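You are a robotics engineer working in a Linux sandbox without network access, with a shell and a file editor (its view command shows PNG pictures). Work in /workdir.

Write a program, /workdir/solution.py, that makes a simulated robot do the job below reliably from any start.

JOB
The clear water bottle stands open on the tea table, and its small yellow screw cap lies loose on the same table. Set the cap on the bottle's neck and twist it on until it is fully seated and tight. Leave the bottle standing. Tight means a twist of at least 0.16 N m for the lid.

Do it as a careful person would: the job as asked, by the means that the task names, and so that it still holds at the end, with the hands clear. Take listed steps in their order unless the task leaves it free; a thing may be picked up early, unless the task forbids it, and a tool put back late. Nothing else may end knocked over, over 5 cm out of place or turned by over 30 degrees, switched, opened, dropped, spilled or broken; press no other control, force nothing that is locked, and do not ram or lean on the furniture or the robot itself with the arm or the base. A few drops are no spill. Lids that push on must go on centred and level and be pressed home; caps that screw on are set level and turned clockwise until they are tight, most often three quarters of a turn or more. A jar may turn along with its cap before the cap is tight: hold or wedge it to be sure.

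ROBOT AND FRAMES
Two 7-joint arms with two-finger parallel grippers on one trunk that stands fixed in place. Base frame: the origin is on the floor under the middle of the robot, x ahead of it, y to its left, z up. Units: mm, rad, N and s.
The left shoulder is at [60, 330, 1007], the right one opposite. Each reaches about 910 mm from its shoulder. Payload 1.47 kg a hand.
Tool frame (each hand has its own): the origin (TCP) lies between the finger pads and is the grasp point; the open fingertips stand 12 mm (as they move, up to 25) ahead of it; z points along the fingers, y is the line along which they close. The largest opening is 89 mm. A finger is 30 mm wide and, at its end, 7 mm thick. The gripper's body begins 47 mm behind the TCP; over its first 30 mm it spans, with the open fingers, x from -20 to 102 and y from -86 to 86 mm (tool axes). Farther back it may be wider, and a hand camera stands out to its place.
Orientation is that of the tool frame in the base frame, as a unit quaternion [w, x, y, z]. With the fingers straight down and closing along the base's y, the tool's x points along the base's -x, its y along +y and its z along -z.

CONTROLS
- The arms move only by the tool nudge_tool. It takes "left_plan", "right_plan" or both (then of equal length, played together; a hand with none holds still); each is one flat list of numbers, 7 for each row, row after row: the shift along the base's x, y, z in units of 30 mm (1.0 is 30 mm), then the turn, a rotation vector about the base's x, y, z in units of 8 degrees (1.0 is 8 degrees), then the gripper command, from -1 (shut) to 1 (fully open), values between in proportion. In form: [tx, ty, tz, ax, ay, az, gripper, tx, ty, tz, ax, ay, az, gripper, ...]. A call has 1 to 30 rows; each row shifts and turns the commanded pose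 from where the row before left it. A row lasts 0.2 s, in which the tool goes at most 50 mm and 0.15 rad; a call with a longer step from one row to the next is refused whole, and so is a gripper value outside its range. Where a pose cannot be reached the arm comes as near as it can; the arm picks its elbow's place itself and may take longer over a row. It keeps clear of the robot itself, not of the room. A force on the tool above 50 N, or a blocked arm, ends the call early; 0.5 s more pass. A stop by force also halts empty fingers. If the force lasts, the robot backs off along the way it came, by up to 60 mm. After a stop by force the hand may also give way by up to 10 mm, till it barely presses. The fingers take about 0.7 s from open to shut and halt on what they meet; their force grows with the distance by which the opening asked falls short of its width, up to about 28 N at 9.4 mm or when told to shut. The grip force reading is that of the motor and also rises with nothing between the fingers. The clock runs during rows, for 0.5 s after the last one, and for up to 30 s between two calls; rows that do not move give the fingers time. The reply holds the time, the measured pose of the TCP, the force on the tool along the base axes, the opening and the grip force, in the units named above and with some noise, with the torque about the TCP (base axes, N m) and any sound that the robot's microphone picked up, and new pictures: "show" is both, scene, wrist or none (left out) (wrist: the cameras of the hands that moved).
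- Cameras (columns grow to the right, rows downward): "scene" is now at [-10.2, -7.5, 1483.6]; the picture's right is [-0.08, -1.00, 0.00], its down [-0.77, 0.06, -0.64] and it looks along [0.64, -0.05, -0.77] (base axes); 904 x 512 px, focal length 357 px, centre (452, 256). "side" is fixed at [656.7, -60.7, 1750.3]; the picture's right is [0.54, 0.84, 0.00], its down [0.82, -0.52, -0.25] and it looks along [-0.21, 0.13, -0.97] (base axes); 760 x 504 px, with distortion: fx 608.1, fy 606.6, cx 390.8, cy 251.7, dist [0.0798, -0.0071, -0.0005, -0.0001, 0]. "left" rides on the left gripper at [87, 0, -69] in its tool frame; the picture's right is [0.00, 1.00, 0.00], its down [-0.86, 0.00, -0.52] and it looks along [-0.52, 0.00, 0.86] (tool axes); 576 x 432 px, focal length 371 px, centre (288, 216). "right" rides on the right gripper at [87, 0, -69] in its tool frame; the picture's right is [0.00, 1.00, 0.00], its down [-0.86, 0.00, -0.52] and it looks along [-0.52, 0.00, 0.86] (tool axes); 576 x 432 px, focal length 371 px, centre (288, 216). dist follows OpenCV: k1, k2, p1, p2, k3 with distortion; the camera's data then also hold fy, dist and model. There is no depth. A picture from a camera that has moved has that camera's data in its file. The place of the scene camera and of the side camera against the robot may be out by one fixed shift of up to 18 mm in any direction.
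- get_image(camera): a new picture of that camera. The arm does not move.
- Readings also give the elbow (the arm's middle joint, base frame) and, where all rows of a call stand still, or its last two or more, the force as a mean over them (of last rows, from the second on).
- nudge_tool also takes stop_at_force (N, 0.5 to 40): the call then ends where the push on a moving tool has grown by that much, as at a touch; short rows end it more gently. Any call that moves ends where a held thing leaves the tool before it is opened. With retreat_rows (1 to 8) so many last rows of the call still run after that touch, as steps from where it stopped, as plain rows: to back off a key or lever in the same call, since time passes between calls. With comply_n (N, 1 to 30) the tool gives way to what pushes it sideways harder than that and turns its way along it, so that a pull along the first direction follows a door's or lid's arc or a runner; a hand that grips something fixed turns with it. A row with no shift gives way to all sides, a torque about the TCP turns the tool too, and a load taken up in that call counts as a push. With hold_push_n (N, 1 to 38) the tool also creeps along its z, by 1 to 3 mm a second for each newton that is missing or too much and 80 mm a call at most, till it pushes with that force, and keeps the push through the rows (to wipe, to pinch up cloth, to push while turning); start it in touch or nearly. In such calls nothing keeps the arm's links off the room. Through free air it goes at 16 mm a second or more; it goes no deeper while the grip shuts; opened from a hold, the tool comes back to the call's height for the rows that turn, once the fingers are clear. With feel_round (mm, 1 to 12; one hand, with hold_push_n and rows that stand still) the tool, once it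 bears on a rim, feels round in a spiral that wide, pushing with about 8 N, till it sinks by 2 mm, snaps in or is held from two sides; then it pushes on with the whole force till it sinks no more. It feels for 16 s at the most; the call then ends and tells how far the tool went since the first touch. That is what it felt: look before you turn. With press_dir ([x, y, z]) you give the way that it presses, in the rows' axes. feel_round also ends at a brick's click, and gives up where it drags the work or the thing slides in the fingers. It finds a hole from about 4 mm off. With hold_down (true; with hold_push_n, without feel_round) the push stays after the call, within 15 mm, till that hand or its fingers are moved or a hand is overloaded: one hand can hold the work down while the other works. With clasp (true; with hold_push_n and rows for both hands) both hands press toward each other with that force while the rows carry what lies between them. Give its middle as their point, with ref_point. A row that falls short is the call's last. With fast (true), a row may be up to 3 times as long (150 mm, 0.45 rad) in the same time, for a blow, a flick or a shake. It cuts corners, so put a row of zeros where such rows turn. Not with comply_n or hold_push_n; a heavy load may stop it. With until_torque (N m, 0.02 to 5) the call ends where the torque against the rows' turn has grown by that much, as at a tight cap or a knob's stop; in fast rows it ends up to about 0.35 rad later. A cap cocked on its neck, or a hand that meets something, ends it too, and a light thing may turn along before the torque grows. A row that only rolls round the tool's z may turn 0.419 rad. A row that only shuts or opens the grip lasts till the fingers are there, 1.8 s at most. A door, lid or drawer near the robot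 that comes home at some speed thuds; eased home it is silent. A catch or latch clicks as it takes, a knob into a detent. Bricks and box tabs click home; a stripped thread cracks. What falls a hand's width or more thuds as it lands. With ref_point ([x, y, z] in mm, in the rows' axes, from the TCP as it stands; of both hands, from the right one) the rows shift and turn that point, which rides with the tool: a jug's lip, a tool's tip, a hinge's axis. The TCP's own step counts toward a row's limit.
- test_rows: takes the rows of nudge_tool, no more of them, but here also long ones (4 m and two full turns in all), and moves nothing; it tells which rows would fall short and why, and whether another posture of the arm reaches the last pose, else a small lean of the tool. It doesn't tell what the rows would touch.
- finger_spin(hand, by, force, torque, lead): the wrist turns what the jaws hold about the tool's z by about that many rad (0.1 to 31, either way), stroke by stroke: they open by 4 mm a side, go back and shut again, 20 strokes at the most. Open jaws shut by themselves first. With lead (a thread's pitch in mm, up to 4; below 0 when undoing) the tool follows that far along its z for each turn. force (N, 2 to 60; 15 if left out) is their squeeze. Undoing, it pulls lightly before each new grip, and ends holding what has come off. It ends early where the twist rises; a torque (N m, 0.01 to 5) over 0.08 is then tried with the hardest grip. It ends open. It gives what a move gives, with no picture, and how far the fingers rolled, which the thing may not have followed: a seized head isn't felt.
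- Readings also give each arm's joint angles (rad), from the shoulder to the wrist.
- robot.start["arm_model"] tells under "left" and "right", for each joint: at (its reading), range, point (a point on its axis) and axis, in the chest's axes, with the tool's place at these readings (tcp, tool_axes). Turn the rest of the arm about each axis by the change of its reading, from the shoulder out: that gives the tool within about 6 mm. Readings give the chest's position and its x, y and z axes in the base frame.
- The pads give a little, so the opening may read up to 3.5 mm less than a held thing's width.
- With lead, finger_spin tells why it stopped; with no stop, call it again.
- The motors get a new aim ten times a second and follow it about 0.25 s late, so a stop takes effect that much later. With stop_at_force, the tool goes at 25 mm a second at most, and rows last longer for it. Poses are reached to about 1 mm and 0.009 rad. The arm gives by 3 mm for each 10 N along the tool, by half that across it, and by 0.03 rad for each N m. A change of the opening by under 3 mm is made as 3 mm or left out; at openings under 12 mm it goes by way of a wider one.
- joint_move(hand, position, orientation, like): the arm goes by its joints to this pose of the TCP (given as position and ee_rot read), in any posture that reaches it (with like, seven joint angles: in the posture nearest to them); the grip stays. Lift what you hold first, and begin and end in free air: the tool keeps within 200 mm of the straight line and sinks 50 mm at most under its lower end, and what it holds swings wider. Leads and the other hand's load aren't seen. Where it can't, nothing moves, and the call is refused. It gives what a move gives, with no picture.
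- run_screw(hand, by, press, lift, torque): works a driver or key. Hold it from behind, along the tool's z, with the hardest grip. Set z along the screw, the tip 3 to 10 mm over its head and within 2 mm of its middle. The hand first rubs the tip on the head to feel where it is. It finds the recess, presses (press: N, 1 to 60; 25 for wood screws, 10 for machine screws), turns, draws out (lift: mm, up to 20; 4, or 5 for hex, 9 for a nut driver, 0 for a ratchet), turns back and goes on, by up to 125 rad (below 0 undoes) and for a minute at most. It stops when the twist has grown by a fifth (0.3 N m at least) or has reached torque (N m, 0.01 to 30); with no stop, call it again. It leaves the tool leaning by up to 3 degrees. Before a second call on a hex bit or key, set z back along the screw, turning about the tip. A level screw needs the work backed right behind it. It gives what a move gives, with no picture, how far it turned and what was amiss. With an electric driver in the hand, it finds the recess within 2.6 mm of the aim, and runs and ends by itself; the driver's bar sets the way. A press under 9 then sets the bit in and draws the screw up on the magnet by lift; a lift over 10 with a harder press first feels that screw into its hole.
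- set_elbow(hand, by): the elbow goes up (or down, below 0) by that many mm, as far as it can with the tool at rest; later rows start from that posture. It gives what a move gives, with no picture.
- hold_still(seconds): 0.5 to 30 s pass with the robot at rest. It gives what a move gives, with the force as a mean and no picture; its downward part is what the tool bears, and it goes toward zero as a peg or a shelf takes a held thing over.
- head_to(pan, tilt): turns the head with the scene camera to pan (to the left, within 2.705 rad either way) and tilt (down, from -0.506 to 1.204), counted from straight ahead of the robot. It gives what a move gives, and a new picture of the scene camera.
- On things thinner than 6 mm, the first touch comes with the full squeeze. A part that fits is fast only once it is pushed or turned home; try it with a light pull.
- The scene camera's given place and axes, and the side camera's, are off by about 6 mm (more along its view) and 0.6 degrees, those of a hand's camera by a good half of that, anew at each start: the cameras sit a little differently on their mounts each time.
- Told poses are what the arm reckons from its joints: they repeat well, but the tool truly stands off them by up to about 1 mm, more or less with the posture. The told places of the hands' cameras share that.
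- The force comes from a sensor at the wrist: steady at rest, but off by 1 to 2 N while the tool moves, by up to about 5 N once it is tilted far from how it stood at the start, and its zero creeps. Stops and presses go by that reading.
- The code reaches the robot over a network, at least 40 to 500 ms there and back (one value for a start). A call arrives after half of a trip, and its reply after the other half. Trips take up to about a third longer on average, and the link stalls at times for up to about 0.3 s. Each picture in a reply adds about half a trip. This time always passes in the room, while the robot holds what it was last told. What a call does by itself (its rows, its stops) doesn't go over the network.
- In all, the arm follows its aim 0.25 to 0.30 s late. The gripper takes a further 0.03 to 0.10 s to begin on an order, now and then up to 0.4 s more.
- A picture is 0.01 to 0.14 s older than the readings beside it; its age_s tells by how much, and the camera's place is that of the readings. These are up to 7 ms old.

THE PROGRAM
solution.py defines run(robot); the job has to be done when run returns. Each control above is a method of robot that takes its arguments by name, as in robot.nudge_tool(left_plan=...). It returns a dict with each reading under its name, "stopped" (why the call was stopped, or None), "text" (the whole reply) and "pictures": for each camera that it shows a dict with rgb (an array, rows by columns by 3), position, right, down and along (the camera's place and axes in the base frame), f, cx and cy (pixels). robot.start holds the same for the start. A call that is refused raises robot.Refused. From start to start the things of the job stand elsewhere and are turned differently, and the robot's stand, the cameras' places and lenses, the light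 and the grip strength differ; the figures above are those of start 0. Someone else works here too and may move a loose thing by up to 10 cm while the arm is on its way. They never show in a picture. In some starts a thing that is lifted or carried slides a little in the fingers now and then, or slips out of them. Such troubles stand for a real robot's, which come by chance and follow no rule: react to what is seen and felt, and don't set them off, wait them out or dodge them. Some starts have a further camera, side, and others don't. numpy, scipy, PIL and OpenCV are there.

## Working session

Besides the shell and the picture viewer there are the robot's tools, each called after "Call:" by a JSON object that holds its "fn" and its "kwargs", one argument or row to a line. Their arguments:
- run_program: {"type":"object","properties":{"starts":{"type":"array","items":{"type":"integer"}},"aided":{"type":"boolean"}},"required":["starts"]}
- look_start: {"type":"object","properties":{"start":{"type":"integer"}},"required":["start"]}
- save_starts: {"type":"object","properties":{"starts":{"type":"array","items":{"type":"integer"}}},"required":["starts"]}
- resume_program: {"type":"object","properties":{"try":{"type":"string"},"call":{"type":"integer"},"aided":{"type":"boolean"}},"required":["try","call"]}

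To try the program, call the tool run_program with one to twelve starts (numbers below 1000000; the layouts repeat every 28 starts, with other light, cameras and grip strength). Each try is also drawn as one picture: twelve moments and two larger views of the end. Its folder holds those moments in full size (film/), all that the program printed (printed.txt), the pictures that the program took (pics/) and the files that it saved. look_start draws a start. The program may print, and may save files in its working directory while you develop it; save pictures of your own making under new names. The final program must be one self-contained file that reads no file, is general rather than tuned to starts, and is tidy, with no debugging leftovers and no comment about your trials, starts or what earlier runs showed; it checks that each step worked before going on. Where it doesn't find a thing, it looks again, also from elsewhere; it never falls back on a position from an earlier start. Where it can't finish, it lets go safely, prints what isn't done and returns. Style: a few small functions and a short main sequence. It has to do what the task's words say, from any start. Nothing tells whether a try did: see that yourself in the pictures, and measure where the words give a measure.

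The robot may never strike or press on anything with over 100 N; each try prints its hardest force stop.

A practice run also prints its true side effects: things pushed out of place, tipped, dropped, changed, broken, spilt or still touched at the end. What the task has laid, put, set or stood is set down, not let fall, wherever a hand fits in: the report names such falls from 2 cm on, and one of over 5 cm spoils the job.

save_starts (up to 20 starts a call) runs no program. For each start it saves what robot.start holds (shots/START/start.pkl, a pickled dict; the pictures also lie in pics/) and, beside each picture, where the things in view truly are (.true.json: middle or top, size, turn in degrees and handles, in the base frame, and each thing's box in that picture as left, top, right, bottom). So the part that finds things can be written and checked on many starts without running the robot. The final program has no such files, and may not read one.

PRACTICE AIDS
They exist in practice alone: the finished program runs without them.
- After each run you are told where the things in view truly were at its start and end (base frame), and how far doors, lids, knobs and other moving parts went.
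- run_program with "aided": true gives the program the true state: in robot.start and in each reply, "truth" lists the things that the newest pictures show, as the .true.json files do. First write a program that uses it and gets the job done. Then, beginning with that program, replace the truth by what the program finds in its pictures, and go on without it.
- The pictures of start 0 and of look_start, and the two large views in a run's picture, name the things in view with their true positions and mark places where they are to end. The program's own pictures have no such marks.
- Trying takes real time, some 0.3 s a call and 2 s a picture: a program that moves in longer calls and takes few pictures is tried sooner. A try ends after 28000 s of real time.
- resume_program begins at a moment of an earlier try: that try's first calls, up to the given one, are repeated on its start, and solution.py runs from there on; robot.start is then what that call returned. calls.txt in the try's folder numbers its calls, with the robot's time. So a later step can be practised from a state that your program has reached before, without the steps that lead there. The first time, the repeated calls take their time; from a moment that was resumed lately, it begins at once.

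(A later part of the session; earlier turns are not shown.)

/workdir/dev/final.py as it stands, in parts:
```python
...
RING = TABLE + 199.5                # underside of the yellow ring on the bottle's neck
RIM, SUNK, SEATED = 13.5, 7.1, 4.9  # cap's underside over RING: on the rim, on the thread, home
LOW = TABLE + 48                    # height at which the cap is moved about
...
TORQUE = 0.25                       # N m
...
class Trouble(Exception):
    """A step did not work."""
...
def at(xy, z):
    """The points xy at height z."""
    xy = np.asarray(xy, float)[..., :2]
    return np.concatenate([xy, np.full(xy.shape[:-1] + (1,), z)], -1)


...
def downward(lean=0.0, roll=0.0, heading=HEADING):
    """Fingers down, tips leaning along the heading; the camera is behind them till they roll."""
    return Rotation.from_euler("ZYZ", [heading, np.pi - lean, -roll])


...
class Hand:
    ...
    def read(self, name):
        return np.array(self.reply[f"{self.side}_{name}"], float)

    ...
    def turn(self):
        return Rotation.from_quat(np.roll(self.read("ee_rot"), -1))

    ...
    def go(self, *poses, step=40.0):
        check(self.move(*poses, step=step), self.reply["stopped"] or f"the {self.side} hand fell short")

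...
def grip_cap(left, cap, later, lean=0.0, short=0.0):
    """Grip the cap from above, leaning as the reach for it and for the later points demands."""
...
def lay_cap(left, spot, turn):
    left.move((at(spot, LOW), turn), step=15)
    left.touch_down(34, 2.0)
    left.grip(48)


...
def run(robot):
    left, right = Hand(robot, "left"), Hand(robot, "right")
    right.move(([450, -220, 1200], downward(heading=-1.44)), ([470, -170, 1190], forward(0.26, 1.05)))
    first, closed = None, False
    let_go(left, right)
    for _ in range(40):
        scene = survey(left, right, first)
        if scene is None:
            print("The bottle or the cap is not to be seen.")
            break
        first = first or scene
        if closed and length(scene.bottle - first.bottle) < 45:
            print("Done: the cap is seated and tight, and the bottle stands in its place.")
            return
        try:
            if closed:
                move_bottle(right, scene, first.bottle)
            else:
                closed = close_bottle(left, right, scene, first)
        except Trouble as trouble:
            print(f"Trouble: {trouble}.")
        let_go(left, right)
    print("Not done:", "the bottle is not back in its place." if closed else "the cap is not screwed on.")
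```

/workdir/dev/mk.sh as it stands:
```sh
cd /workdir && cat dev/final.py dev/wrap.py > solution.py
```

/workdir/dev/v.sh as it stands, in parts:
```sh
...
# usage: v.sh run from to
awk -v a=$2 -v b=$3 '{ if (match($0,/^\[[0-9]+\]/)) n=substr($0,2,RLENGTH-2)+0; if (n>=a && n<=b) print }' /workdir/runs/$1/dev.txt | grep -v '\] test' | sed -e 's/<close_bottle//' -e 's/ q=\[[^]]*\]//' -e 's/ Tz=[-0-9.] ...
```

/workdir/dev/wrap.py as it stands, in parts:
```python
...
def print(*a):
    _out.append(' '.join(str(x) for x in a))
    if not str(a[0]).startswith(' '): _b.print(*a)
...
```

```bash
cd /workdir; for r in 16 22 14; do echo == $r; grep -E "DROP|left the tool|read_scene|_spot" runs/020_start$r/dev.txt | sed -e 's/<close_bottle//' -e 's/ F=.* q=[^]]*\]//' | cut -c1-170; done; echo == 12;  grep -B6 "fell short" runs/020_start12/dev.txt | cut -c1-300; echo; echo all natural; grep -H "left the tool" runs/0*/dev.txt | grep "^[^:]*:\[" | sed -e 's/<close_bottle//' -e 's/ F=.*stopped/ /' -e 's/(left hand).*measured one//' -e 's/runs.//; s/.dev.txt//' | cut -c1-130
```

```text
== 16
   read_scene ([857.0, -30.0], [770.5, 98.9], True)
   work_spot [700.0, 240.0]
 DROP [751.7 137.9 916.1]
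   read_scene None
   read_scene None
   read_scene None
   read_scene None
   read_scene None
== 22
   read_scene ([793.3, -139.3], [716.6, 0.1], True)
   work_spot [675.0, 145.0]
   read_scene ([779.0, -129.0], [716.5, -0.5], True)
   work_spot [675.0, 145.0]
 DROP [706.1  33.6 926.5]
   read_scene ([675.0, 151.0], [690.4, 20.5], True)
   work_spot [665.0, 155.0]
 DROP [686.5  42.5 894.5]
   read_scene ([658.7, 156.7], [720.7, 73.2], True)
   work_spot None
   cap_spot [715.0, 0.0]
   parking_spot [700.0, -235.0]
   read_scene ([705.0, -239.0], [722.4, 2.5], True)
   work_spot [675.0, 145.0]
   read_scene ([705.0, -239.0], [722.2, 3.0], True)
   work_spot [675.0, 145.0]
[321] t=560 l move<go<set_cap p=[713.3, 27.3, 1009.9] stopped in row 8 (left hand): the held thing left the tool; the commanded pose is now the measured one heard: thud, 
Trouble: stopped in row 8 (left hand): the held thing left the tool; the commanded pose is now the measured one.
   read_scene None
   read_scene None
   read_scene None
   read_scene None
   read_scene None
== 14
   read_scene ([684.0, 125.0], [721.0, 51.1], True)
   work_spot [675.0, 210.0]
   read_scene ([677.0, 148.0], [721.4, 50.9], True)
   work_spot [665.0, 220.0]
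 DROP [701.  110.9 907.2]
   read_scene ([671.0, 225.0], [752.9, 136.1], False)
   work_spot None
   cap_spot [720.0, 25.0]
   parking_spot [690.0, -210.0]
   read_scene ([692.0, -208.0], [738.3, 13.8], True)
   work_spot [685.0, 200.0]
 DROP [716.1  89.6 908.8]
   read_scene None
   read_scene None
   read_scene None
   read_scene None
   read_scene None
== 12
[83] t=116 l move<go<set_cap<close_bottle p=[698.0, 137.6, 1065.8] F=[0.0, 0.3, -0.6] Tz=-0.01 w=31.5 q=[0.4, 0.6, -0.1, 1.0, -0.1, 1.4, -2.6]  
[84] t=118 l move<go<seek_neck<set_cap<close_bottle p=[703.6, 114.8, 980.6] F=[0.7, 0.2, -1.1] Tz=0.02 w=31.5 q=[0.4, 1.1, -0.1, 0.3, -0.1, 1.8, -2.6]  left hand out of reach, approached as far as the arm can: row 3 (row 3: the arm is stretched; short by 9.0 mm and 0.017 rad)
[85] t=118 l move<set_cap<close_bottle p=[702.7, 114.4, 983.7] F=[0.3, 0.4, -0.5] Tz=0.0 w=31.5 q=[0.4, 1.1, -0.1, 0.4, -0.1, 1.7, -2.6]  left hand out of reach, approached as far as the arm can: row 1 (row 1: the arm is stretched; short by 21.0 mm and 0.0 rad)
[86] t=120 l move<lay_cap<set_cap<close_bottle p=[714.6, 73.5, 890.7] F=[0.7, -0.2, -0.5] Tz=0.02 w=31.5 q=[0.5, 1.2, -0.1, 0.4, -0.1, 1.6, -2.5]  left hand out of reach, approached as far as the arm can: row 8 (row 8: the arm is stretched; short by 7.0 mm and 0.0 rad)
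[87] t=125 l touch_down<lay_cap<set_cap<close_bottle p=[714.4, 73.7, 856.3] F=[0.4, 0.2, -0.4] Tz=0.01 w=31.5 q=[0.5, 1.1, -0.1, 0.7, -0.1, 1.4, -2.5]  
[88] t=126 l grip<lay_cap<set_cap<close_bottle p=[714.4, 73.6, 856.4] F=[0.5, 0.4, -0.2] Tz=0.01 w=47.6 q=[0.5, 1.1, -0.1, 0.7, -0.1, 1.4, -2.5]  
Trouble: the left hand fell short.

all natural
014_start35:[35] t=64 l go<pick_cap p=[663.8, 100.9, 879.2]  in row 3  
014_start51:[39] t=70 l go<set_cap p=[706.1, 96.3, 982.2]  in row 4  
015_start45:[40] t=64 l go<pick_cap p=[720.5, -2.8, 880.2]  in row 3  
015_start55:[42] t=80 l go<set_cap p=[703.0, 58.8, 1011.1]  in row 5  heard: thud
015_start55:[165] t=272 l go<pick_cap p=[687.7, -106.8, 880.1]  in row 3  stops so far: 1, the hardest at 56 N
016_start11:[23] t=50 l go<flip p=[717.3, 8.0, 876.0]  in row 18  
016_start12:[69] t=126 l go<rise<flip p=[742.2, 57.7, 839.2]  in row 1  
016_start15:[23] t=44 l go<flip p=[720.5, 96.2, 880.3]  in row 10  
016_start18:[33] t=60 l touch_down<tip<flip p=[671.0, 100.1, 835.8]  in row 1  
016_start5:[99] t=197 l go<flip p=[570.2, 95.1, 871.5]  in row 22  
016_start7:[23] t=46 l go<flip p=[668.6, 100.3, 876.5]  in row 18  
017_start11:[53] t=116 l go<flip p=[717.6, 7.2, 841.9]  in row 15  
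017_start11:[77] t=172 l go<flip p=[716.3, 8.7, 841.7]  in row 22  
017_start11:[101] t=223 l go<flip p=[732.4, 6.6, 841.9]  in row 4  
017_start12:[53] t=102 l go<flip p=[722.1, 51.8, 841.4]  in row 17  
017_start21:[29] t=55 l grip<flip p=[690.0, 42.2, 831.2]  in row 3  
018_start0:[178] t=330 l go<turn_cap_over<right_cap p=[670.4, 49.2, 841.5]  in row 18  stops so far: 1, the hardest at 50 N
018_start0:[201] t=371 l go<turn_cap_over<right_cap p=[669.7, 49.8, 842.1]  in row 1  stops so far: 1, the hardest at 50 N
018_start0:[225] t=418 l go<lay_cap<turn_cap_over<right_cap p=[670.3, 49.9, 841.3]  in row 5  stops so far: 1, the hardest at 50 N
018_start0:[276] t=518 l go<turn_cap_over<right_cap p=[670.9, 50.3, 840.9]  in row 10  stops so far: 1, the hardest at 50 N
018_start12:[106] t=176 l go<set_cap p=[777.3, 121.4, 945.9]  in row 5  
018_start12:[207] t=380 l go<lay_cap<turn_cap_over<right_cap p=[741.4, 47.8, 842.4]  in row 7  
018_start20:[156] t=328 l go<set_cap p=[729.8, 80.5, 1012.6]  in row 8  heard: thud
018_start20:[223] t=476 l go<turn_cap_over<right_cap p=[725.8, 44.9, 842.3]  in row 21  
018_start20:[510] t=1069 l go<set_cap p=[717.8, 119.7, 1049.9]  in row 11  heard: thud | stops so far: 1, the hardest at 50 N
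018_start24:[75] t=146 l go<turn_cap_over<right_cap p=[659.7, 0.4, 840.9]  in row 5  
018_start24:[98] t=191 l go<turn_cap_over<right_cap p=[661.0, 0.4, 842.4]  in row 8  
018_start24:[149] t=299 l go<turn_cap_over<right_cap p=[660.5, -0.4, 842.4]  in row 6  
018_start24:[179] t=361 l touch_down<lay_cap<turn_cap_over<right_cap p=[676.2, -8.2, 841.5]  in row 1  
019_start0:[55] t=86 l move<go<set_cap p=[671.6, 56.7, 988.9]  in row 7  heard: thud
019_start0:[119] t=185 l move<go<turn_cap_over<right_cap p=[669.8, 49.6, 848.7]  in row 13  
019_start0:[141] t=226 l move<go<turn_cap_over<right_cap p=[670.3, 50.4, 847.8]  in row 10  
019_start20:[42] t=78 l move<go<set_cap p=[716.7, 82.6, 1014.9]  in row 8  heard: thud
019_start24:[60] t=96 l move<go<set_cap p=[662.3, 1.1, 944.2]  in row 5  
019_start26:[158] t=252 l move<go<set_cap p=[668.4, 48.1, 952.8]  in row 5  
020_start12:[236] t=355 l move<go<turn_cap_over<right_cap p=[720.0, 55.3, 847.9]  in row 10  
020_start12:[262] t=406 l move<go<turn_cap_over<right_cap p=[720.2, 55.2, 847.7]  in row 17  
020_start12:[288] t=453 l move<go<turn_cap_over<right_cap p=[720.2, 55.4, 847.6]  in row 8  
020_start13:[140] t=252 l move<go<turn_cap_over<right_cap p=[720.2, 94.9, 847.7]  in row 5  
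020_start22:[321] t=560 l move<go<set_cap p=[713.3, 27.3, 1009.9]  in row 8  heard: thud, thud
020_start7:[142] t=225 l move<go<turn_cap_over<right_cap p=[669.6, 100.1, 847.8]  in row 11  
020_start7:[247] t=403 l move<go<set_cap p=[682.1, 91.1, 931.8]  in row 5  
```

```bash
cd /workdir; for d in runs/019_* runs/020_*; do f=$d/dev.txt; echo "$(basename $d) seek=$(grep -c 'touch_down<seek_neck' $f) z=$(grep 'touch_down<seek_neck' $f | tail -1 | sed -e 's/.*p=\[[^,]*, [^,]*, \([^]]*\)\].*/\1/') spins=$(grep -c ' l spin<' $f) gaps=$(grep '^   gap' $f | awk '{printf $2" "}') $(grep ' l spin<' $f | tail -1 | sed -e 's/.*q=\[[^]]*\]//' | cut -c1-170)"; done
```

```text
019_start0 seek=4 z=1031.9 spins=1 gaps=3.2 3.2 2.9 0.0 0.0   the twist at the wrist rose to the torque asked for fingers rolled: 4.311 | strokes: 4 | stopped: the twist at the wrist rose to the torque asked for
019_start12 seek=1 z=1033.4 spins=1 gaps=3.2 3.1 3.1 0.0 0.0   the twist at the wrist rose to the torque asked for fingers rolled: 4.346 | strokes: 4 | stopped: the twist at the wrist rose to the torque asked for
019_start20 seek=1 z=1035.4 spins=1 gaps=3.5 3.5 3.5 0.0 0.0   the twist at the wrist rose to the torque asked for fingers rolled: 4.346 | strokes: 4 | stopped: the twist at the wrist rose to the torque asked for
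019_start24 seek=2 z=1032.0 spins=1 gaps=2.8 2.6 2.8 0.0 0.0   the twist at the wrist rose to the torque asked for fingers rolled: 4.485 | strokes: 4 | stopped: the twist at the wrist rose to the torque asked for
019_start26 seek=3 z=1032.4 spins=1 gaps=3.4 3.2 3.1 0.0 0.0   the twist at the wrist rose to the torque asked for fingers rolled: 4.503 | strokes: 4 | stopped: the twist at the wrist rose to the torque asked for
019_start27 seek=1 z=1034.6 spins=1 gaps=2.5 2.4 2.4 0.0 0.0   the twist at the wrist rose to the torque asked for fingers rolled: 4.485 | strokes: 4 | stopped: the twist at the wrist rose to the torque asked for
019_start3 seek=1 z=1032.5 spins=1 gaps=3.4 3.1 3.2 0.0 0.0   the twist at the wrist rose to the torque asked for fingers rolled: 4.52 | strokes: 4 | stopped: the twist at the wrist rose to the torque asked for
019_start40 seek=3 z=1034.5 spins=1 gaps=3.3 3.4 3.2 0.0 0.0   the twist at the wrist rose to the torque asked for fingers rolled: 4.328 | strokes: 4 | stopped: the twist at the wrist rose to the torque asked for
019_start45 seek=3 z=1035.2 spins=1 gaps=3.0 2.7 2.9 0.0 0.0   the twist at the wrist rose to the torque asked for fingers rolled: 4.503 | strokes: 4 | stopped: the twist at the wrist rose to the torque asked for
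019_start47 seek=1 z=1034.7 spins=1 gaps=2.7 2.3 2.4 0.0 0.0   the twist at the wrist rose to the torque asked for fingers rolled: 4.346 | strokes: 4 | stopped: the twist at the wrist rose to the torque asked for
019_start5 seek=3 z=1031.7 spins=1 gaps=3.1 2.9 2.7 0.0 0.0   the twist at the wrist rose to the torque asked for fingers rolled: 4.398 | strokes: 4 | stopped: the twist at the wrist rose to the torque asked for
019_start55 seek=3 z=1035.3 spins=1 gaps=3.3 3.1 3.2 0.0 0.0   the twist at the wrist rose to the torque asked for fingers rolled: 4.503 | strokes: 4 | stopped: the twist at the wrist rose to the torque asked for
020_start12 seek=7 z=1034.7 spins=1 gaps=3.3 3.3 3.1 0.0 0.0   the twist at the wrist rose to the torque asked for fingers rolled: 4.363 | strokes: 4 | stopped: the twist at the wrist rose to the torque asked for
020_start13 seek=1 z=1034.3 spins=1 gaps=3.3 3.3 3.2 0.0 0.0   the twist at the wrist rose to the torque asked for fingers rolled: 4.328 | strokes: 4 | stopped: the twist at the wrist rose to the torque asked for
020_start14 seek=0 z= spins=0 gaps= 
020_start16 seek=0 z= spins=0 gaps= 
020_start19 seek=7 z=1035.7 spins=1 gaps=3.0 3.0 2.8 0.0 0.0   the twist at the wrist rose to the torque asked for fingers rolled: 4.398 | strokes: 4 | stopped: the twist at the wrist rose to the torque asked for
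020_start22 seek=0 z= spins=0 gaps= 
020_start27 seek=1 z=1034.5 spins=1 gaps=2.5 2.4 2.5 0.0 0.0   the twist at the wrist rose to the torque asked for fingers rolled: 4.485 | strokes: 4 | stopped: the twist at the wrist rose to the torque asked for
020_start3 seek=1 z=1031.7 spins=1 gaps=3.4 3.1 3.3 0.0 0.0   the twist at the wrist rose to the torque asked for fingers rolled: 4.52 | strokes: 4 | stopped: the twist at the wrist rose to the torque asked for
020_start47 seek=1 z=1034.6 spins=1 gaps=2.8 2.6 2.5 0.0 0.0   the twist at the wrist rose to the torque asked for fingers rolled: 4.346 | strokes: 4 | stopped: the twist at the wrist rose to the torque asked for
020_start5 seek=7 z=1027.6 spins=1 gaps=3.1 2.9 2.7 0.0 0.0   the twist at the wrist rose to the torque asked for fingers rolled: 4.294 | strokes: 4 | stopped: the twist at the wrist rose to the torque asked for
020_start7 seek=1 z=1033.0 spins=1 gaps=3.0 2.8 3.0 0.0 0.0   the twist at the wrist rose to the torque asked for fingers rolled: 4.241 | strokes: 4 | stopped: the twist at the wrist rose to the torque asked for
020_start9 seek=1 z=1031.4 spins=1 gaps=2.8 2.4 2.4 0.0 0.0   the twist at the wrist rose to the torque asked for fingers rolled: 4.311 | strokes: 4 | stopped: the twist at the wrist rose to the torque asked for
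```

```bash
cd /workdir; sh dev/mk.sh; cp dev/final.py dev/final_v4.py; grep -h "'lid'" runs/019_start*/dev.txt | grep "look<inspect\|look<move_bottle" | grep " 1010" | sed -e 's/.*lid/lid/' | sort | uniq -c | sort -rn | head -5
```

```text
      5 lid', 698, 244, 1010, 0, 97)]
      5 lid', 689, 147, 1010, 0, 94)]
      5 lid', 684, 201, 1010, 0, 94)]
      5 lid', 684, 199, 1010, 0, 122)]
      5 lid', 679, 206, 1010, 0, 94)]
```

Call:
{"fn": "run_program", "kwargs": {
  "starts": [100,101,102,103,104,105,106,107,108,109,110,111],
  "aided": false
}}

```text
start 100: the program ran to its end; ended at 260 s after 158 calls; force stops 0; side effects: none; picture: runs/021_start100/film.png
truly, at the start (base frame, mm): water bottle middle [850.0, -34.0, 906.0], turned 74.0 degrees
truly, at the end (base frame, mm): water bottle middle [843.0, -30.0, 906.0], turned 75.0 degrees; lid middle [843.0, -30.0, 1010.0], turned 75.0 degrees
truly, parts that move: kettle switch turns from 0 (shut) to 14 (open) degrees: 0 at the start, 0 to 0 on the way, 0 at the end; kettle lid turns from 0 (shut) to 82 (open) degrees: -0 at the start, -0 to -0 on the way, -0 at the end
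Done: the cap is seated and tight, and the bottle stands in its place.

start 101: the program ran to its end; ended at 258 s after 155 calls; force stops 0; side effects: none; picture: runs/021_start101/film.png
truly, at the start (base frame, mm): water bottle middle [740.0, -96.0, 906.0], turned 96.0 degrees
truly, at the end (base frame, mm): water bottle middle [742.0, -96.0, 906.0], turned 94.0 degrees; lid middle [742.0, -96.0, 1010.0], turned 75.0 degrees
truly, parts that move: kettle lid turns from 0 (shut) to 82 (open) degrees: -0 at the start, -0 to -0 on the way, -0 at the end; kettle switch turns from 0 (shut) to 14 (open) degrees: 0 at the start, 0 to 0 on the way, 0 at the end
Done: the cap is seated and tight, and the bottle stands in its place.

start 102: the program ran to its end; ended at 411 s after 236 calls; force stops 0; side effects: none; picture: runs/021_start102/film.png
truly, at the start (base frame, mm): water bottle middle [629.0, -205.0, 906.0], turned -72.0 degrees
truly, at the end (base frame, mm): water bottle middle [632.0, -202.0, 906.0], turned -65.0 degrees; lid middle [632.0, -202.0, 1010.0], turned 60.0 degrees; mug middle [730.0, -220.0, 847.0], turned -90.0 degrees
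truly, parts that move: kettle lid turns from 0 (shut) to 82 (open) degrees: -0 at the start, -0 to -0 on the way, -0 at the end; kettle switch turns from 0 (shut) to 14 (open) degrees: 0 at the start, 0 to 0 on the way, 0 at the end
Trouble: the bottle slid in the fingers.
Trouble: the bottle slid in the fingers.
Done: the cap is seated and tight, and the bottle stands in its place.

start 103: the program ran to its end; ended at 277 s after 182 calls; force stops 0; side effects: none; picture: runs/021_start103/film.png
truly, at the start (base frame, mm): water bottle middle [744.0, -45.0, 906.0], turned 64.0 degrees
truly, at the end (base frame, mm): water bottle middle [751.0, -39.0, 906.0], turned 69.0 degrees; lid middle [751.0, -39.0, 1010.0], turned 80.0 degrees
truly, parts that move: kettle switch turns from 0 (shut) to 14 (open) degrees: 0 at the start, 0 to 0 on the way, 0 at the end; kettle lid turns from 0 (shut) to 82 (open) degrees: -0 at the start, -0 to -0 on the way, -0 at the end
Done: the cap is seated and tight, and the bottle stands in its place.

start 104: the program ran to its end; ended at 223 s after 124 calls; force stops 0; side effects: none; picture: runs/021_start104/film.png
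truly, at the start (base frame, mm): water bottle middle [716.0, 132.0, 906.0], turned 179.0 degrees
truly, at the end (base frame, mm): water bottle middle [717.0, 131.0, 906.0], turned 179.0 degrees; lid middle [717.0, 131.0, 1010.0], turned 90.0 degrees
truly, parts that move: kettle lid turns from 0 (shut) to 82 (open) degrees: -0 at the start, -0 to -0 on the way, -0 at the end; kettle switch turns from 0 (shut) to 14 (open) degrees: 0 at the start, 0 to 0 on the way, 0 at the end
Done: the cap is seated and tight, and the bottle stands in its place.

start 105: the program ran to its end; ended at 292 s after 176 calls; force stops 0; side effects: none; picture: runs/021_start105/film.png
truly, at the start (base frame, mm): water bottle middle [738.0, -158.0, 906.0], turned -19.0 degrees
truly, at the end (base frame, mm): water bottle middle [739.0, -157.0, 906.0], turned -20.0 degrees; lid middle [739.0, -157.0, 1010.0], turned 64.0 degrees; mug middle [730.0, -270.0, 847.0], turned -90.0 degrees
truly, parts that move: kettle lid turns from 0 (shut) to 82 (open) degrees: -0 at the start, -0 to -0 on the way, -0 at the end; kettle switch turns from 0 (shut) to 14 (open) degrees: 0 at the start, 0 to 0 on the way, 0 at the end
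Done: the cap is seated and tight, and the bottle stands in its place.

start 106: the program ran to its end; ended at 265 s after 158 calls; force stops 0; side effects: none; picture: runs/021_start106/film.png
truly, at the start (base frame, mm): water bottle middle [793.0, -137.0, 906.0], turned 148.0 degrees
truly, at the end (base frame, mm): water bottle middle [795.0, -136.0, 906.0], turned 148.0 degrees; lid middle [795.0, -136.0, 1010.0], turned 70.0 degrees
truly, parts that move: kettle lid turns from 0 (shut) to 82 (open) degrees: -0 at the start, -0 to -0 on the way, -0 at the end; kettle switch turns from 0 (shut) to 14 (open) degrees: 0 at the start, 0 to 0 on the way, 0 at the end
Done: the cap is seated and tight, and the bottle stands in its place.

start 107: the program ran to its end; ended at 389 s after 262 calls; force stops 0; side effects: none; picture: runs/021_start107/film.png
truly, at the start (base frame, mm): water bottle middle [919.0, -250.0, 906.0], turned -8.0 degrees
truly, at the end (base frame, mm): water bottle middle [927.0, -250.0, 906.0], turned -10.0 degrees
truly, parts that move: kettle lid turns from 0 (shut) to 82 (open) degrees: -0 at the start, -0 to -0 on the way, -0 at the end; kettle switch turns from 0 (shut) to 14 (open) degrees: 0 at the start, 0 to 0 on the way, 0 at the end
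Trouble: the bottle slid in the fingers.
Trouble: the bottle slid in the fingers.
Done: the cap is seated and tight, and the bottle stands in its place.

start 108: the program ran to its end; ended at 359 s after 185 calls; force stops 0; side effects: none; picture: runs/021_start108/film.png
truly, at the start (base frame, mm): water bottle middle [749.0, -117.0, 906.0], turned -5.0 degrees
truly, at the end (base frame, mm): water bottle middle [751.0, -114.0, 906.0], turned 0.0 degrees; lid middle [751.0, -114.0, 1010.0], turned 76.0 degrees; mug middle [730.0, -320.0, 847.0], turned -90.0 degrees
truly, parts that move: kettle lid turns from 0 (shut) to 82 (open) degrees: -0 at the start, -0 to -0 on the way, -0 at the end; kettle switch turns from 0 (shut) to 14 (open) degrees: 0 at the start, 0 to 0 on the way, 0 at the end
Trouble: the bottle slid in the fingers.
Done: the cap is seated and tight, and the bottle stands in its place.

start 109: the program ran to its end; ended at 255 s after 167 calls; force stops 0; side effects: none; picture: runs/021_start109/film.png
truly, at the start (base frame, mm): water bottle middle [812.0, -152.0, 906.0], turned -148.0 degrees
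truly, at the end (base frame, mm): water bottle middle [808.0, -147.0, 906.0], turned -150.0 degrees; lid middle [808.0, -147.0, 1010.0], turned 66.0 degrees; mug middle [730.0, -270.0, 847.0], turned -90.0 degrees
truly, parts that move: kettle lid turns from 0 (shut) to 82 (open) degrees: -0 at the start, -0 to -0 on the way, -0 at the end; kettle switch turns from 0 (shut) to 14 (open) degrees: 0 at the start, 0 to 0 on the way, 0 at the end
Done: the cap is seated and tight, and the bottle stands in its place.

start 110: the program ran to its end; ended at 328 s after 197 calls; force stops 0; side effects: none; picture: runs/021_start110/film.png
truly, at the start (base frame, mm): water bottle middle [637.0, -188.0, 906.0], turned 93.0 degrees; lid middle [670.0, 50.0, 806.0], turned 0.0 degrees
truly, at the end (base frame, mm): water bottle middle [641.0, -189.0, 906.0], turned 89.0 degrees; lid middle [641.0, -189.0, 1010.0], turned 65.0 degrees; mug middle [730.0, -270.0, 847.0], turned -90.0 degrees
truly, parts that move: kettle lid turns from 0 (shut) to 82 (open) degrees: -0 at the start, -0 to -0 on the way, -0 at the end; kettle switch turns from 0 (shut) to 14 (open) degrees: 0 at the start, 0 to 0 on the way, 0 at the end
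Trouble: the bottle slid in the fingers.
Done: the cap is seated and tight, and the bottle stands in its place.

start 111: the program ran to its end; ended at 320 s after 176 calls; force stops 0; side effects: none; picture: runs/021_start111/film.png
truly, at the start (base frame, mm): water bottle middle [871.0, -255.0, 906.0], turned 73.0 degrees
truly, at the end (base frame, mm): water bottle middle [874.0, -250.0, 906.0], turned 81.0 degrees; lid middle [874.0, -250.0, 1010.0], turned 66.0 degrees
truly, parts that move: kettle lid turns from 0 (shut) to 82 (open) degrees: -0 at the start, -0 to -0 on the way, -0 at the end; kettle switch turns from 0 (shut) to 14 (open) degrees: 0 at the start, 0 to 0 on the way, 0 at the end
Done: the cap is seated and tight, and the bottle stands in its place.
```

View /workdir/runs/021_start107/film.png

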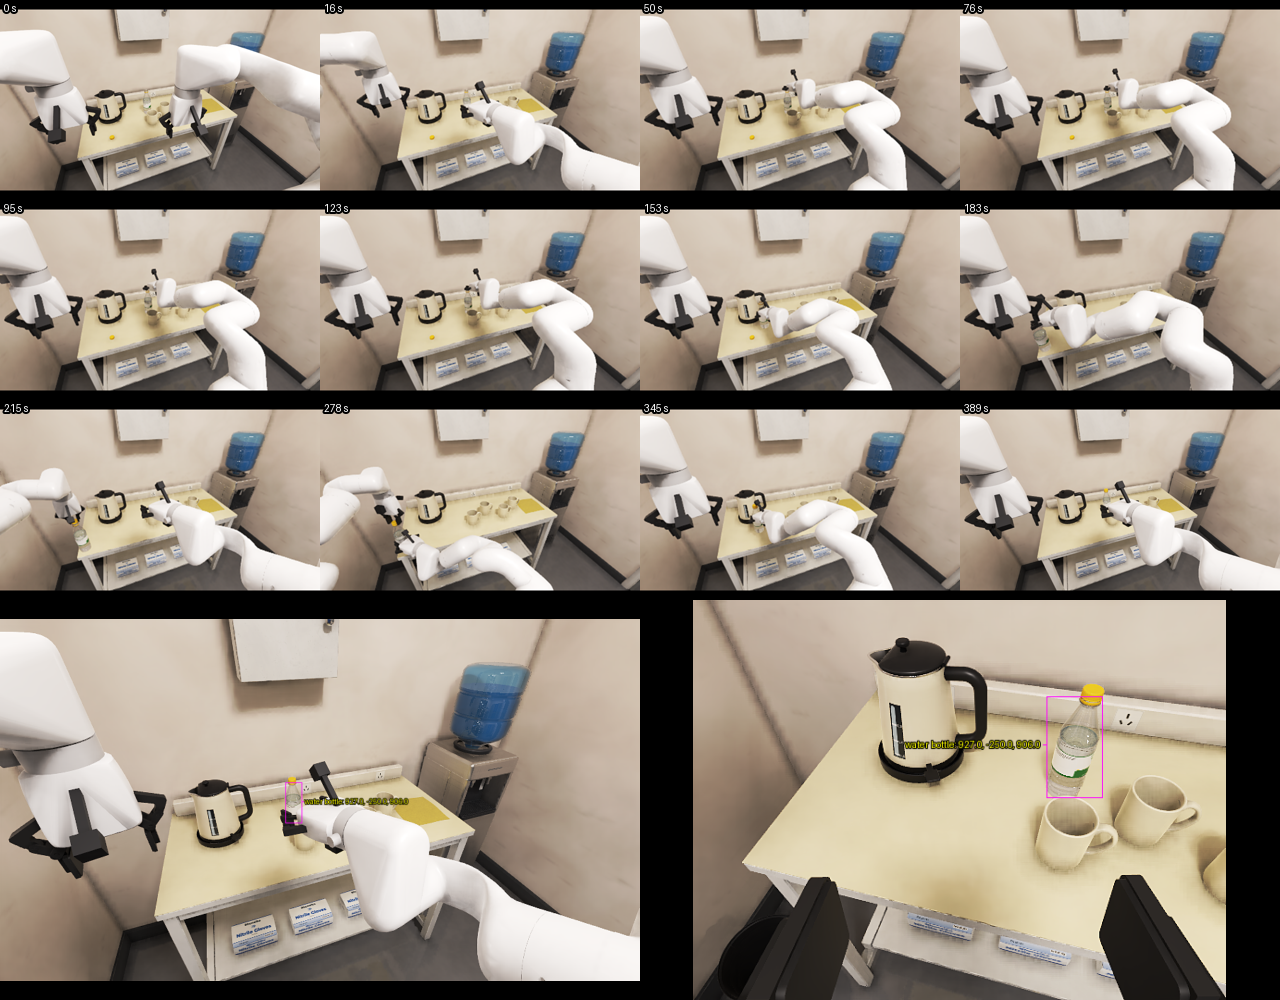

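```bash
cd /workdir; for d in runs/021_*; do f=$d/dev.txt; echo "$(basename $d) views=$(grep -c 'look<survey' $f) none=$(grep -c 'read_scene None' $f) seek=$(grep -c 'touch_down<seek_neck' $f) spins=$(grep -c ' l spin<' $f) gaps=$(grep '^   gap' $f | awk '{printf $2" "}') $(grep ' l spin<' $f | tail -1 | sed -e 's/.*rolled//' | cut -c1-22) short=$(grep -c 'out of reach' $f)"; done
```

```text
021_start100 views=12 none=0 seek=1 spins=1 gaps=2.9 2.7 2.8 0.0 0.0  : 4.363 | strokes: 4 | short=1
021_start101 views=12 none=0 seek=1 spins=1 gaps=3.2 3.0 3.2 0.0 0.0  : 4.485 | strokes: 4 | short=1
021_start102 views=20 none=0 seek=2 spins=1 gaps=3.1 2.9 2.9 0.0 0.0  : 4.346 | strokes: 4 | short=0
021_start103 views=12 none=0 seek=10 spins=1 gaps=2.9 2.7 2.7 0.0 0.0  : 4.311 | strokes: 4 | short=1
021_start104 views=12 none=0 seek=1 spins=1 gaps=3.6 3.5 3.5 0.0 0.0  : 4.328 | strokes: 4 | short=1
021_start105 views=12 none=0 seek=5 spins=1 gaps=3.3 3.2 2.9 0.0 0.0  : 4.328 | strokes: 4 | short=0
021_start106 views=12 none=0 seek=1 spins=1 gaps=2.5 2.3 2.5 0.0 0.0  : 4.503 | strokes: 4 | short=1
021_start107 views=20 none=0 seek=8 spins=1 gaps=3.3 3.2 3.3 0.0 0.0  : 4.328 | strokes: 4 | short=1
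021_start108 views=16 none=0 seek=4 spins=1 gaps=3.0 3.0 2.9 0.0 0.0  : 4.503 | strokes: 4 | short=1
021_start109 views=12 none=0 seek=1 spins=1 gaps=3.3 3.0 3.0 0.0 0.0  : 4.328 | strokes: 4 | short=0
021_start110 views=16 none=0 seek=1 spins=1 gaps=2.9 2.3 2.3 0.0 0.0  : 4.328 | strokes: 4 | short=0
021_start111 views=12 none=0 seek=1 spins=1 gaps=2.9 2.8 2.9 0.0 0.0  : 4.503 | strokes: 4 | short=1
```

```bash
cd /workdir; cat > dev/t23.py <<'E'
import re,glob,sys,numpy as np
c,s=np.cos(.25),np.sin(.25)
for d in sorted(sum([glob.glob(f'/workdir/runs/{p}_*') for p in sys.argv[1:]],[])):
    L=open(d+'/dev.txt').read().split('\n')
    T=[];first=None;lean=None
    for i,l in enumerate(L):
        if 'touch_down<seek_neck' in l:
            p=eval(re.search(r'p=(\[.*?\])',l).group(1)); q=eval(re.search(r'p=(\[.*?\])',L[i-1]).group(1)); T.append((q,p))
    if not T: continue
    o=np.array([np.array(q)-T[0][0] for q,p in T]); 
    loc=[eval(l[10:]) for i,l in enumerate(L) if l.startswith('   locate') and any('look<seek_neck' in L[i-k] for k in (1,2))]
    print(d[14:],len(T),' '.join(f"({c*a+s*b:+.1f},{-s*a+c*b:+.1f}|{p[2]-T[0][0][2]:.0f})" for (a,b,_),(q,p) in zip(o,T)), 'z0',T[0][0][2])
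E
python3 dev/t23.py 019 020 021 | awk '$2>1'
```

```text
019_start0 4 (+0.0,+0.0|-4) (-1.4,+0.2|-4) (+1.3,+0.4|-4) (-0.6,-1.3|-11) z0 1042.7
019_start24 2 (+0.0,+0.0|-2) (-1.9,-0.0|-9) z0 1041.0
019_start26 3 (+0.0,+0.0|-3) (-1.8,+1.2|-3) (+1.7,+1.9|-10) z0 1042.2
019_start40 3 (+0.0,+0.0|-4) (-1.4,+1.3|-4) (+0.7,+1.1|-11) z0 1045.1
019_start45 3 (+0.0,+0.0|-3) (-1.0,-0.5|-4) (+1.3,-1.0|-10) z0 1045.1
019_start5 3 (+0.0,+0.0|-3) (-1.6,+1.2|-4) (+0.7,+1.1|-10) z0 1041.6
019_start55 3 (+0.0,+0.0|-4) (-1.6,+1.3|-4) (+0.7,+0.7|-11) z0 1045.9
020_start12 7 (+0.0,+0.0|-3) (-1.8,+0.3|-3) (+1.2,-0.2|-4) (-1.4,-0.8|-3) (-1.3,+1.0|-3) (+0.0,-0.7|-3) (+0.3,+1.3|-10) z0 1044.6
020_start19 7 (+0.0,+0.0|-3) (-1.6,-0.9|-3) (+0.7,-1.1|-3) (-1.6,-1.5|-3) (-0.9,-0.4|-3) (-0.3,-1.7|-3) (+0.5,+0.6|-10) z0 1045.4
020_start5 7 (+0.0,+0.0|-4) (-1.0,+1.8|-4) (+1.3,-0.0|-4) (-0.0,-0.5|-4) (-0.2,+1.8|-4) (+0.9,+0.4|-4) (+0.9,+1.5|-10) z0 1037.8
021_start102 2 (+0.0,+0.0|-3) (-0.7,-1.1|-9) z0 1040.5
021_start103 10 (+0.0,+0.0|-6) (-0.9,+0.9|-6) (+2.1,+0.7|-6) (-0.0,-0.5|-5) (+0.0,+1.6|-6) (+0.4,-1.2|-6) (+1.1,+1.9|-6) (+0.9,-0.4|-6) (-1.3,+1.0|-6) (+2.6,+0.6|-12) z0 1047.7
021_start105 5 (+0.0,+0.0|-5) (-0.3,+0.3|-5) (+0.8,-0.3|-5) (+0.1,-0.9|-5) (+0.5,+1.6|-11) z0 1042.9
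021_start107 8 (+0.0,+0.0|-5) (-0.9,+0.6|-5) (+1.6,+0.3|-6) (-0.5,-0.8|-5) (-0.5,+1.7|-5) (+1.4,-0.7|-5) (+1.1,+2.3|-5) (+0.3,+1.5|-12) z0 1045.8
021_start108 4 (+0.0,+0.0|-4) (-3.2,-0.1|-4) (-0.4,+0.1|-4) (-1.4,-0.4|-11) z0 1043.6
```

```bash
cd /workdir; grep -h "out of reach" runs/021_*/dev.txt | cut -c1-330; grep -h "Refus\|EXC" runs/02[01]_*/dev.txt | head; grep -h "swing<move_bottle" runs/021_*/dev.txt | sed -e 's/.*p=/p=/' -e 's/F=.*q=/q=/' | cut -c1-120 | awk 'NR%4==0'
```

```text
[92] t=165 l move<withdraw<let_go p=[698.8, 241.9, 1071.8] F=[-0.2, 0.1, -0.4] Tz=0.0 w=55.8 q=[0.1, 0.9, 0.1, 0.4, -0.1, 1.9, -2.7]  left hand out of reach, approached as far as the arm can: row 2 (row 2: the arm is stretched; short by 4.0 mm and 0.0 rad)
[89] t=167 l move<withdraw<let_go p=[677.2, 152.4, 1075.3] F=[-0.4, -0.3, 0.3] Tz=0.0 w=54.3 q=[0.2, 0.9, 0.2, 0.4, -0.1, 1.9, -2.6]  left hand out of reach, approached as far as the arm can: row 3 (row 3: the arm is stretched; short by 22.0 mm and 0.0 rad)
[113] t=187 l move<withdraw<let_go p=[698.3, 238.7, 1072.0] F=[0.0, 0.0, 0.5] Tz=-0.01 w=54.3 q=[0.1, 0.9, 0.1, 0.4, -0.1, 1.9, -2.7]  left hand out of reach, approached as far as the arm can: row 2 (row 2: the arm is stretched; short by 4.0 mm and 0.0 rad)
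[72] t=145 l move<withdraw<let_go p=[679.4, 195.9, 1089.1] F=[0.0, 0.3, -0.1] Tz=0.0 w=54.4 q=[0.2, 0.8, 0.2, 0.5, -0.1, 1.8, -2.6]  left hand out of reach, approached as far as the arm can: row 3 (row 3: the arm is stretched; short by 9.0 mm and 0.0 rad)
[93] t=172 l move<withdraw<let_go p=[683.6, 148.9, 1066.2] F=[-0.1, -0.4, 0.2] Tz=-0.01 w=54.4 q=[0.2, 0.9, 0.2, 0.4, -0.2, 1.8, -2.6]  left hand out of reach, approached as far as the arm can: row 2 (row 2: the arm is stretched; short by 10.0 mm and 0.0 rad)
[181] t=289 l move<withdraw<let_go p=[686.7, 208.8, 1086.3] F=[-0.3, 0.4, 0.5] Tz=0.0 w=54.3 q=[0.1, 0.8, 0.2, 0.5, -0.1, 1.8, -2.7]  left hand out of reach, approached as far as the arm can: row 3 (row 3: the arm is stretched; short by 12.0 mm and 0.0 rad)
[121] t=252 l move<withdraw<let_go p=[640.5, 149.5, 1131.5] F=[-0.1, 0.5, -0.3] Tz=0.0 w=55.2 q=[0.3, 0.8, 0.1, 0.4, -0.1, 2.0, -2.6]  left hand out of reach, approached as far as the arm can: row 5 (row 5: the arm is stretched; short by 10.0 mm and 0.0 rad)
[101] t=202 l move<withdraw<let_go p=[685.2, 148.5, 1062.8] F=[-0.2, -0.5, 0.0] Tz=0.01 w=54.4 q=[0.2, 0.9, 0.2, 0.4, -0.2, 1.8, -2.6]  left hand out of reach, approached as far as the arm can: row 2 (row 2: the arm is stretched; short by 14.0 mm and 0.0 rad)
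p=[572.0, 74.2, 1102.4] q=[0.6, 0.1, 0.1, 2.1, 0.1, -0.2, -0.1]  
p=[533.6, 163.7, 1101.9] q=[0.8, 0.2, 0.0, 2.0, 0.1, -0.2, -0.1]  
p=[575.9, 109.2, 1102.6] q=[0.7, 0.2, -0.0, 2.0, 0.0, -0.2, -0.0]  
p=[575.6, 68.0, 1101.1] q=[0.7, 0.1, 0.0, 2.2, 0.1, -0.2, -0.1]  
p=[586.7, 124.2, 1102.0] q=[0.7, 0.2, 0.1, 2.0, 0.2, -0.2, -0.2]  
p=[676.1, -180.2, 1101.8] q=[0.1, 0.0, 0.1, 2.2, -0.0, -0.3, 0.0]  
p=[530.2, 111.1, 1102.1] q=[0.8, 0.1, -0.0, 2.2, 0.1, -0.2, -0.1]  
```

```bash
cd /workdir; for d in runs/01[89]_* runs/02[01]_*; do echo -n "$(grep -m1 read_scene $d/dev.txt | sed -e 's/.*\], \[//' -e 's/\].*//' | awk -F, '{printf "%d,%d ",$1,$2}')"; done; echo; python3 - <<'E'
s=open('dev/final.py').read()
def rep(a,b):
    global s
    assert s.count(a)==1,(s.count(a),a)
    s=s.replace(a,b)
rep('''        first = first or scene
''','''        first, closed = first or scene, closed and scene.cap is None
''')
rep('''except Trouble as trouble:''','''except (Trouble, robot.Refused) as trouble:''')
open('dev/final.py','w').write(s)
E
sed -n 1,175p dev/final.py
```

```text
673,50 723,52 721,96 770,99 771,96 724,49 716,0 662,1 668,48 726,0 670,4 569,95 672,49 722,53 725,49 662,1 668,48 723,2 663,-4 718,49 720,-5 776,99 569,95 720,2 722,53 721,96 721,51 770,98 771,97 716,0 724,1 663,-4 777,99 568,95 668,100 664,49 772,99 720,5 668,103 769,102 719,48 669,42 722,3 720,51 669,0 668,51 670,49 720,0 
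"""Screw the loose yellow cap onto the open water bottle.

The right hand stands the bottle where the left hand can work on it from above
and holds it; the left hand sets the cap on the neck and twists it tight.
Lengths are in mm and angles in rad, in the base frame.
"""
from collections import namedtuple
from contextlib import suppress

import cv2
import numpy as np
from scipy import ndimage, optimize, sparse
from scipy.spatial.transform import Rotation

TABLE = 800.0                       # height of the table top
RING = TABLE + 199.5                # underside of the yellow ring on the bottle's neck
RIM, SUNK, SEATED = 13.5, 7.1, 4.9  # cap's underside over RING: on the rim, on the thread, home
LOW = TABLE + 48                    # height at which the cap is moved about
FINGER = 25.5                       # TCP over the underside of a cap that is held
SHADE = 2.9                         # shaded by the fingers, a held cap seems this much farther off
TORQUE = 0.25                       # N m
SHOULDER = {"left": np.array([60.0, 330.0]), "right": np.array([60.0, -330.0])}
HEADING, TIPPING = 0.25, -0.85      # the way that the left hand leans: as a rule, and to tip the cap
NEAR_SIDE, FAR_SIDE = 0.0, 3.0      # its rolls that put its camera behind it and before it
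CARRY, HOLD = (TABLE + 132, 0.44), (TABLE + 72, 0.12)  # right hand's grips: height, pitch
CELL = 5.0
GRID = np.stack(np.mgrid[400:1050:CELL, -450:400:CELL], -1)

# The cap is None once it is on the neck; bare marks the cells of GRID that are free table.
Scene = namedtuple("Scene", "bottle cap top_up bare")


class Trouble(Exception):
    """A step did not work."""


def check(ok, trouble):
    if not ok:
        raise Trouble(trouble)


def length(v):
    return np.linalg.norm(v, axis=-1)


def unit(v):
    return v / length(v)


def at(xy, z):
    """The points xy at height z."""
    xy = np.asarray(xy, float)[..., :2]
    return np.concatenate([xy, np.full(xy.shape[:-1] + (1,), z)], -1)


# ---------------------------------------------------------------- moving

def downward(lean=0.0, roll=0.0, heading=HEADING):
    """Fingers down, tips leaning along the heading; the camera is behind them till they roll."""
    return Rotation.from_euler("ZYZ", [heading, np.pi - lean, -roll])


def forward(heading, pitch):
    """Fingers along the heading, dipping by `pitch`, with the camera on top."""
    return downward(np.pi / 2 - pitch, np.pi, heading)


def beside(bottle, grip, back=0.0, up=0.0):
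    """The right hand's pose for a grip on the bottle, or so far short of it."""
    way = unit(bottle - SHOULDER["right"])
    return at(bottle - back * way, grip[0] + up), forward(np.arctan2(way[1], way[0]), grip[1])


OPEN = {"left": 55, "right": 89}
REST = {"left": ([400, 150, 1220], downward()),
        "right": ([470, -170, 1180], forward(0.26, 0.3))}
POSTURE = {"left": [0.7, -0.2, -0.2, 1.5, 0.0, 1.8, -2.4],
           "right": [0.1, -0.8, 0.2, 2.75, 0.0, -0.1, 0.0]}


class Hand:
    def __init__(self, robot, side):
        self.robot, self.side, self.reply = robot, side, robot.start
        self.jaws = 1.0

    def read(self, name):
        return np.array(self.reply[f"{self.side}_{name}"], float)

    @property
    def place(self):
        return self.read("position")

    @property
    def turn(self):
        return Rotation.from_quat(np.roll(self.read("ee_rot"), -1))

    @property
    def load(self):
        return -self.read("contact_force")[2]

    @property
    def holding(self):
        return self.jaws == -1 and self.read("gripper_width") > 10

    def rows(self, poses, step):
        rows, place, turn = [], self.place, self.turn
        for to_place, to_turn in poses:
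            shift, spin = to_place - place, (to_turn * turn.inv()).as_rotvec()
            n = int(max(length(shift) / step, length(spin) / 0.13)) + 1
            rows += n * [*(shift / n / 30), *(np.degrees(spin) / n / 8), self.jaws]
            place, turn = np.array(to_place, float), to_turn
        return [float(v) for v in rows]

    def send(self, rows, **options):
        for i in range(0, len(rows), 210):
            self.reply = self.robot.nudge_tool(**{f"{self.side}_plan": rows[i:i + 210]}, **options)
            if self.reply["stopped"]:
                break
        return self.reply["stopped"]

    def move(self, *poses, step=40.0):
        """Move through the poses (place, turn) by `step` mm a row, and tell whether the hand arrived."""
        return not self.send(self.rows(poses, step)) and length(self.place - poses[-1][0]) < 8

    def go(self, *poses, step=40.0):
        check(self.move(*poses, step=step), self.reply["stopped"] or f"the {self.side} hand fell short")

    def swing(self, place, turn):
        """Go through free air by the joints, into a posture that leaves them room."""
        with suppress(self.robot.Refused):
            self.reply = self.robot.joint_move(hand=self.side, position=[float(v) for v in place],
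                                               orientation=np.roll(turn.as_quat(), 1).tolist(),
                                               like=POSTURE[self.side])

    def reaches(self, *poses):
        reply = self.robot.test_rows(**{f"{self.side}_plan": self.rows(poses, 100.0)[:210]})
        return "every row is in reach" in reply["text"]

    def touch_down(self, depth, step, force=3.0):
        """Go down by `depth` at most, and tell whether something came to bear the hand."""
        rows = self.rows([(self.place - [0, 0, depth], self.turn)], step)
        return "force" in str(self.send(rows, stop_at_force=force))

    def rise(self, by, step=10.0):
        self.go((self.place + [0, 0, by], self.turn), step=step)

    def grip(self, opening):
        """Set the jaws and return the opening that they come to."""
        self.jaws = float(np.clip(opening / 44.5 - 1, -1, 1))
        self.send(3 * ([0.0] * 6 + [self.jaws]))
        return self.read("gripper_width")

    def spin(self, by):
        """Twist what is between the jaws, open them, and tell whether it came tight."""
        self.reply = self.robot.finger_spin(hand=self.side, by=by, force=25, torque=TORQUE * (1 + (by < 0)),
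                                            lead=3 if by > 0 else -3)
        tight = "torque asked for" in str(self.reply["stopped"])
        self.grip(OPEN[self.side])
        return tight

    def withdraw(self):
        """Open, back away along the fingers, and go up to rest."""
        if self.place[2] < RING + 100:
            self.grip(OPEN[self.side])
            back = self.place - self.turn.apply([0, 0, 110])
            self.move((back, self.turn), (at(back, max(back[2], RING + 90)), self.turn), step=25)
        self.jaws = 1.0
        self.rest()

    def rest(self):
        self.move(REST[self.side])
        self.swing(*REST[self.side])

    def look(self):
        return self.robot.get_image(camera=self.side)["pictures"][self.side]
```

```bash
cd /workdir; grep -c SEATED dev/final.py; python3 - <<'E'
s=open('dev/final.py').read()
def rep(a,b):
    global s
    assert s.count(a)==1,(s.count(a),a)
    s=s.replace(a,b)
rep('''RIM, SUNK, SEATED = 13.5, 7.1, 4.9  # cap's underside over RING: on the rim, on the thread, home
''','''RIM, SUNK = 13.5, 7.1               # cap's underside over RING: on the rim, and on the thread
''')
rep('''        self.reply = self.robot.finger_spin(hand=self.side, by=by, force=25, torque=TORQUE * (1 + (by < 0)),
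                                            lead=3 if by > 0 else -3)
''','''        torque, lead = (TORQUE, PITCH) if by > 0 else (2 * TORQUE, -PITCH)
        self.reply = self.robot.finger_spin(hand=self.side, by=by, force=25, torque=torque, lead=lead)
''')
rep('''TORQUE = 0.25                       # N m
''','''TORQUE, PITCH = 0.25, 3.0           # twist to end with (N m), and the thread's pitch
''')
open('dev/final.py','w').write(s)
E
cat > dev/exp_paths.py <<'E'

import os as _os
_case = int.from_bytes(_os.urandom(1), 'big') % 4
_once = {'a': 1, 'b': 1, 'c': 1, 's': 2}
def _take(k):
    _once[k] -= 1; return _once[k] >= 0
_screw, _gap, _setcap, _survey = screw_cap, gap, set_cap, survey
def screw_cap(left, right, bottle):
    if _case == 0 and _take('a'): raise Trouble('CASE loose on neck')
    return _screw(left, right, bottle)
_ng = [0]
def gap(pic, neck):
    _ng[0] += 1
    if _case == 0 and _ng[0] == 4:
        print('CASE fake gap'); return 2.0
    return _gap(pic, neck)
def set_cap(left, bottle, cap):
    if _case in (1, 2) and _take('b'):
        grip_cap(left, cap, [], lean=0.3, short=8)
        lean = np.arccos(-left.turn.apply([0, 0, 1])[2])
        spot = cap + [-15, -70]
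        left.go((at(cap, LOW), left.turn), (at(spot, LOW), left.turn))
        left.go((at(spot, LOW), downward(lean, np.pi / 2, 0.0)), (at(spot, LOW), downward(.35, np.pi, -.1)))
        lay_cap(left, spot, downward(1.535 - lean, np.pi, -.1 if _case == 1 else .5))
        raise Trouble('CASE on edge')
    return _setcap(left, bottle, cap)
def survey(left, right, first):
    s = _survey(left, right, first)
    if _case == 3 and s and first and s.cap is not None and _take('s'):
        a = np.random.default_rng().uniform(0, 6.3); d = np.random.default_rng().uniform(20, 100) * np.array([np.cos(a), np.sin(a)])
        print('CASE belief', _once['s'], d.round())
        return s._replace(bottle=s.bottle + d) if _once['s'] == 1 else s._replace(cap=s.cap + d)
    return s
_cb = close_bottle
def close_bottle(left, right, scene, first):
    if _case == 3 and _take('c'): raise Trouble('CASE skip')
    return _cb(left, right, scene, first)
E
cat dev/final.py dev/exp_paths.py dev/wrap.py > solution.py; python3 -c "import ast;ast.parse(open('solution.py').read())"
```

```text
1
```

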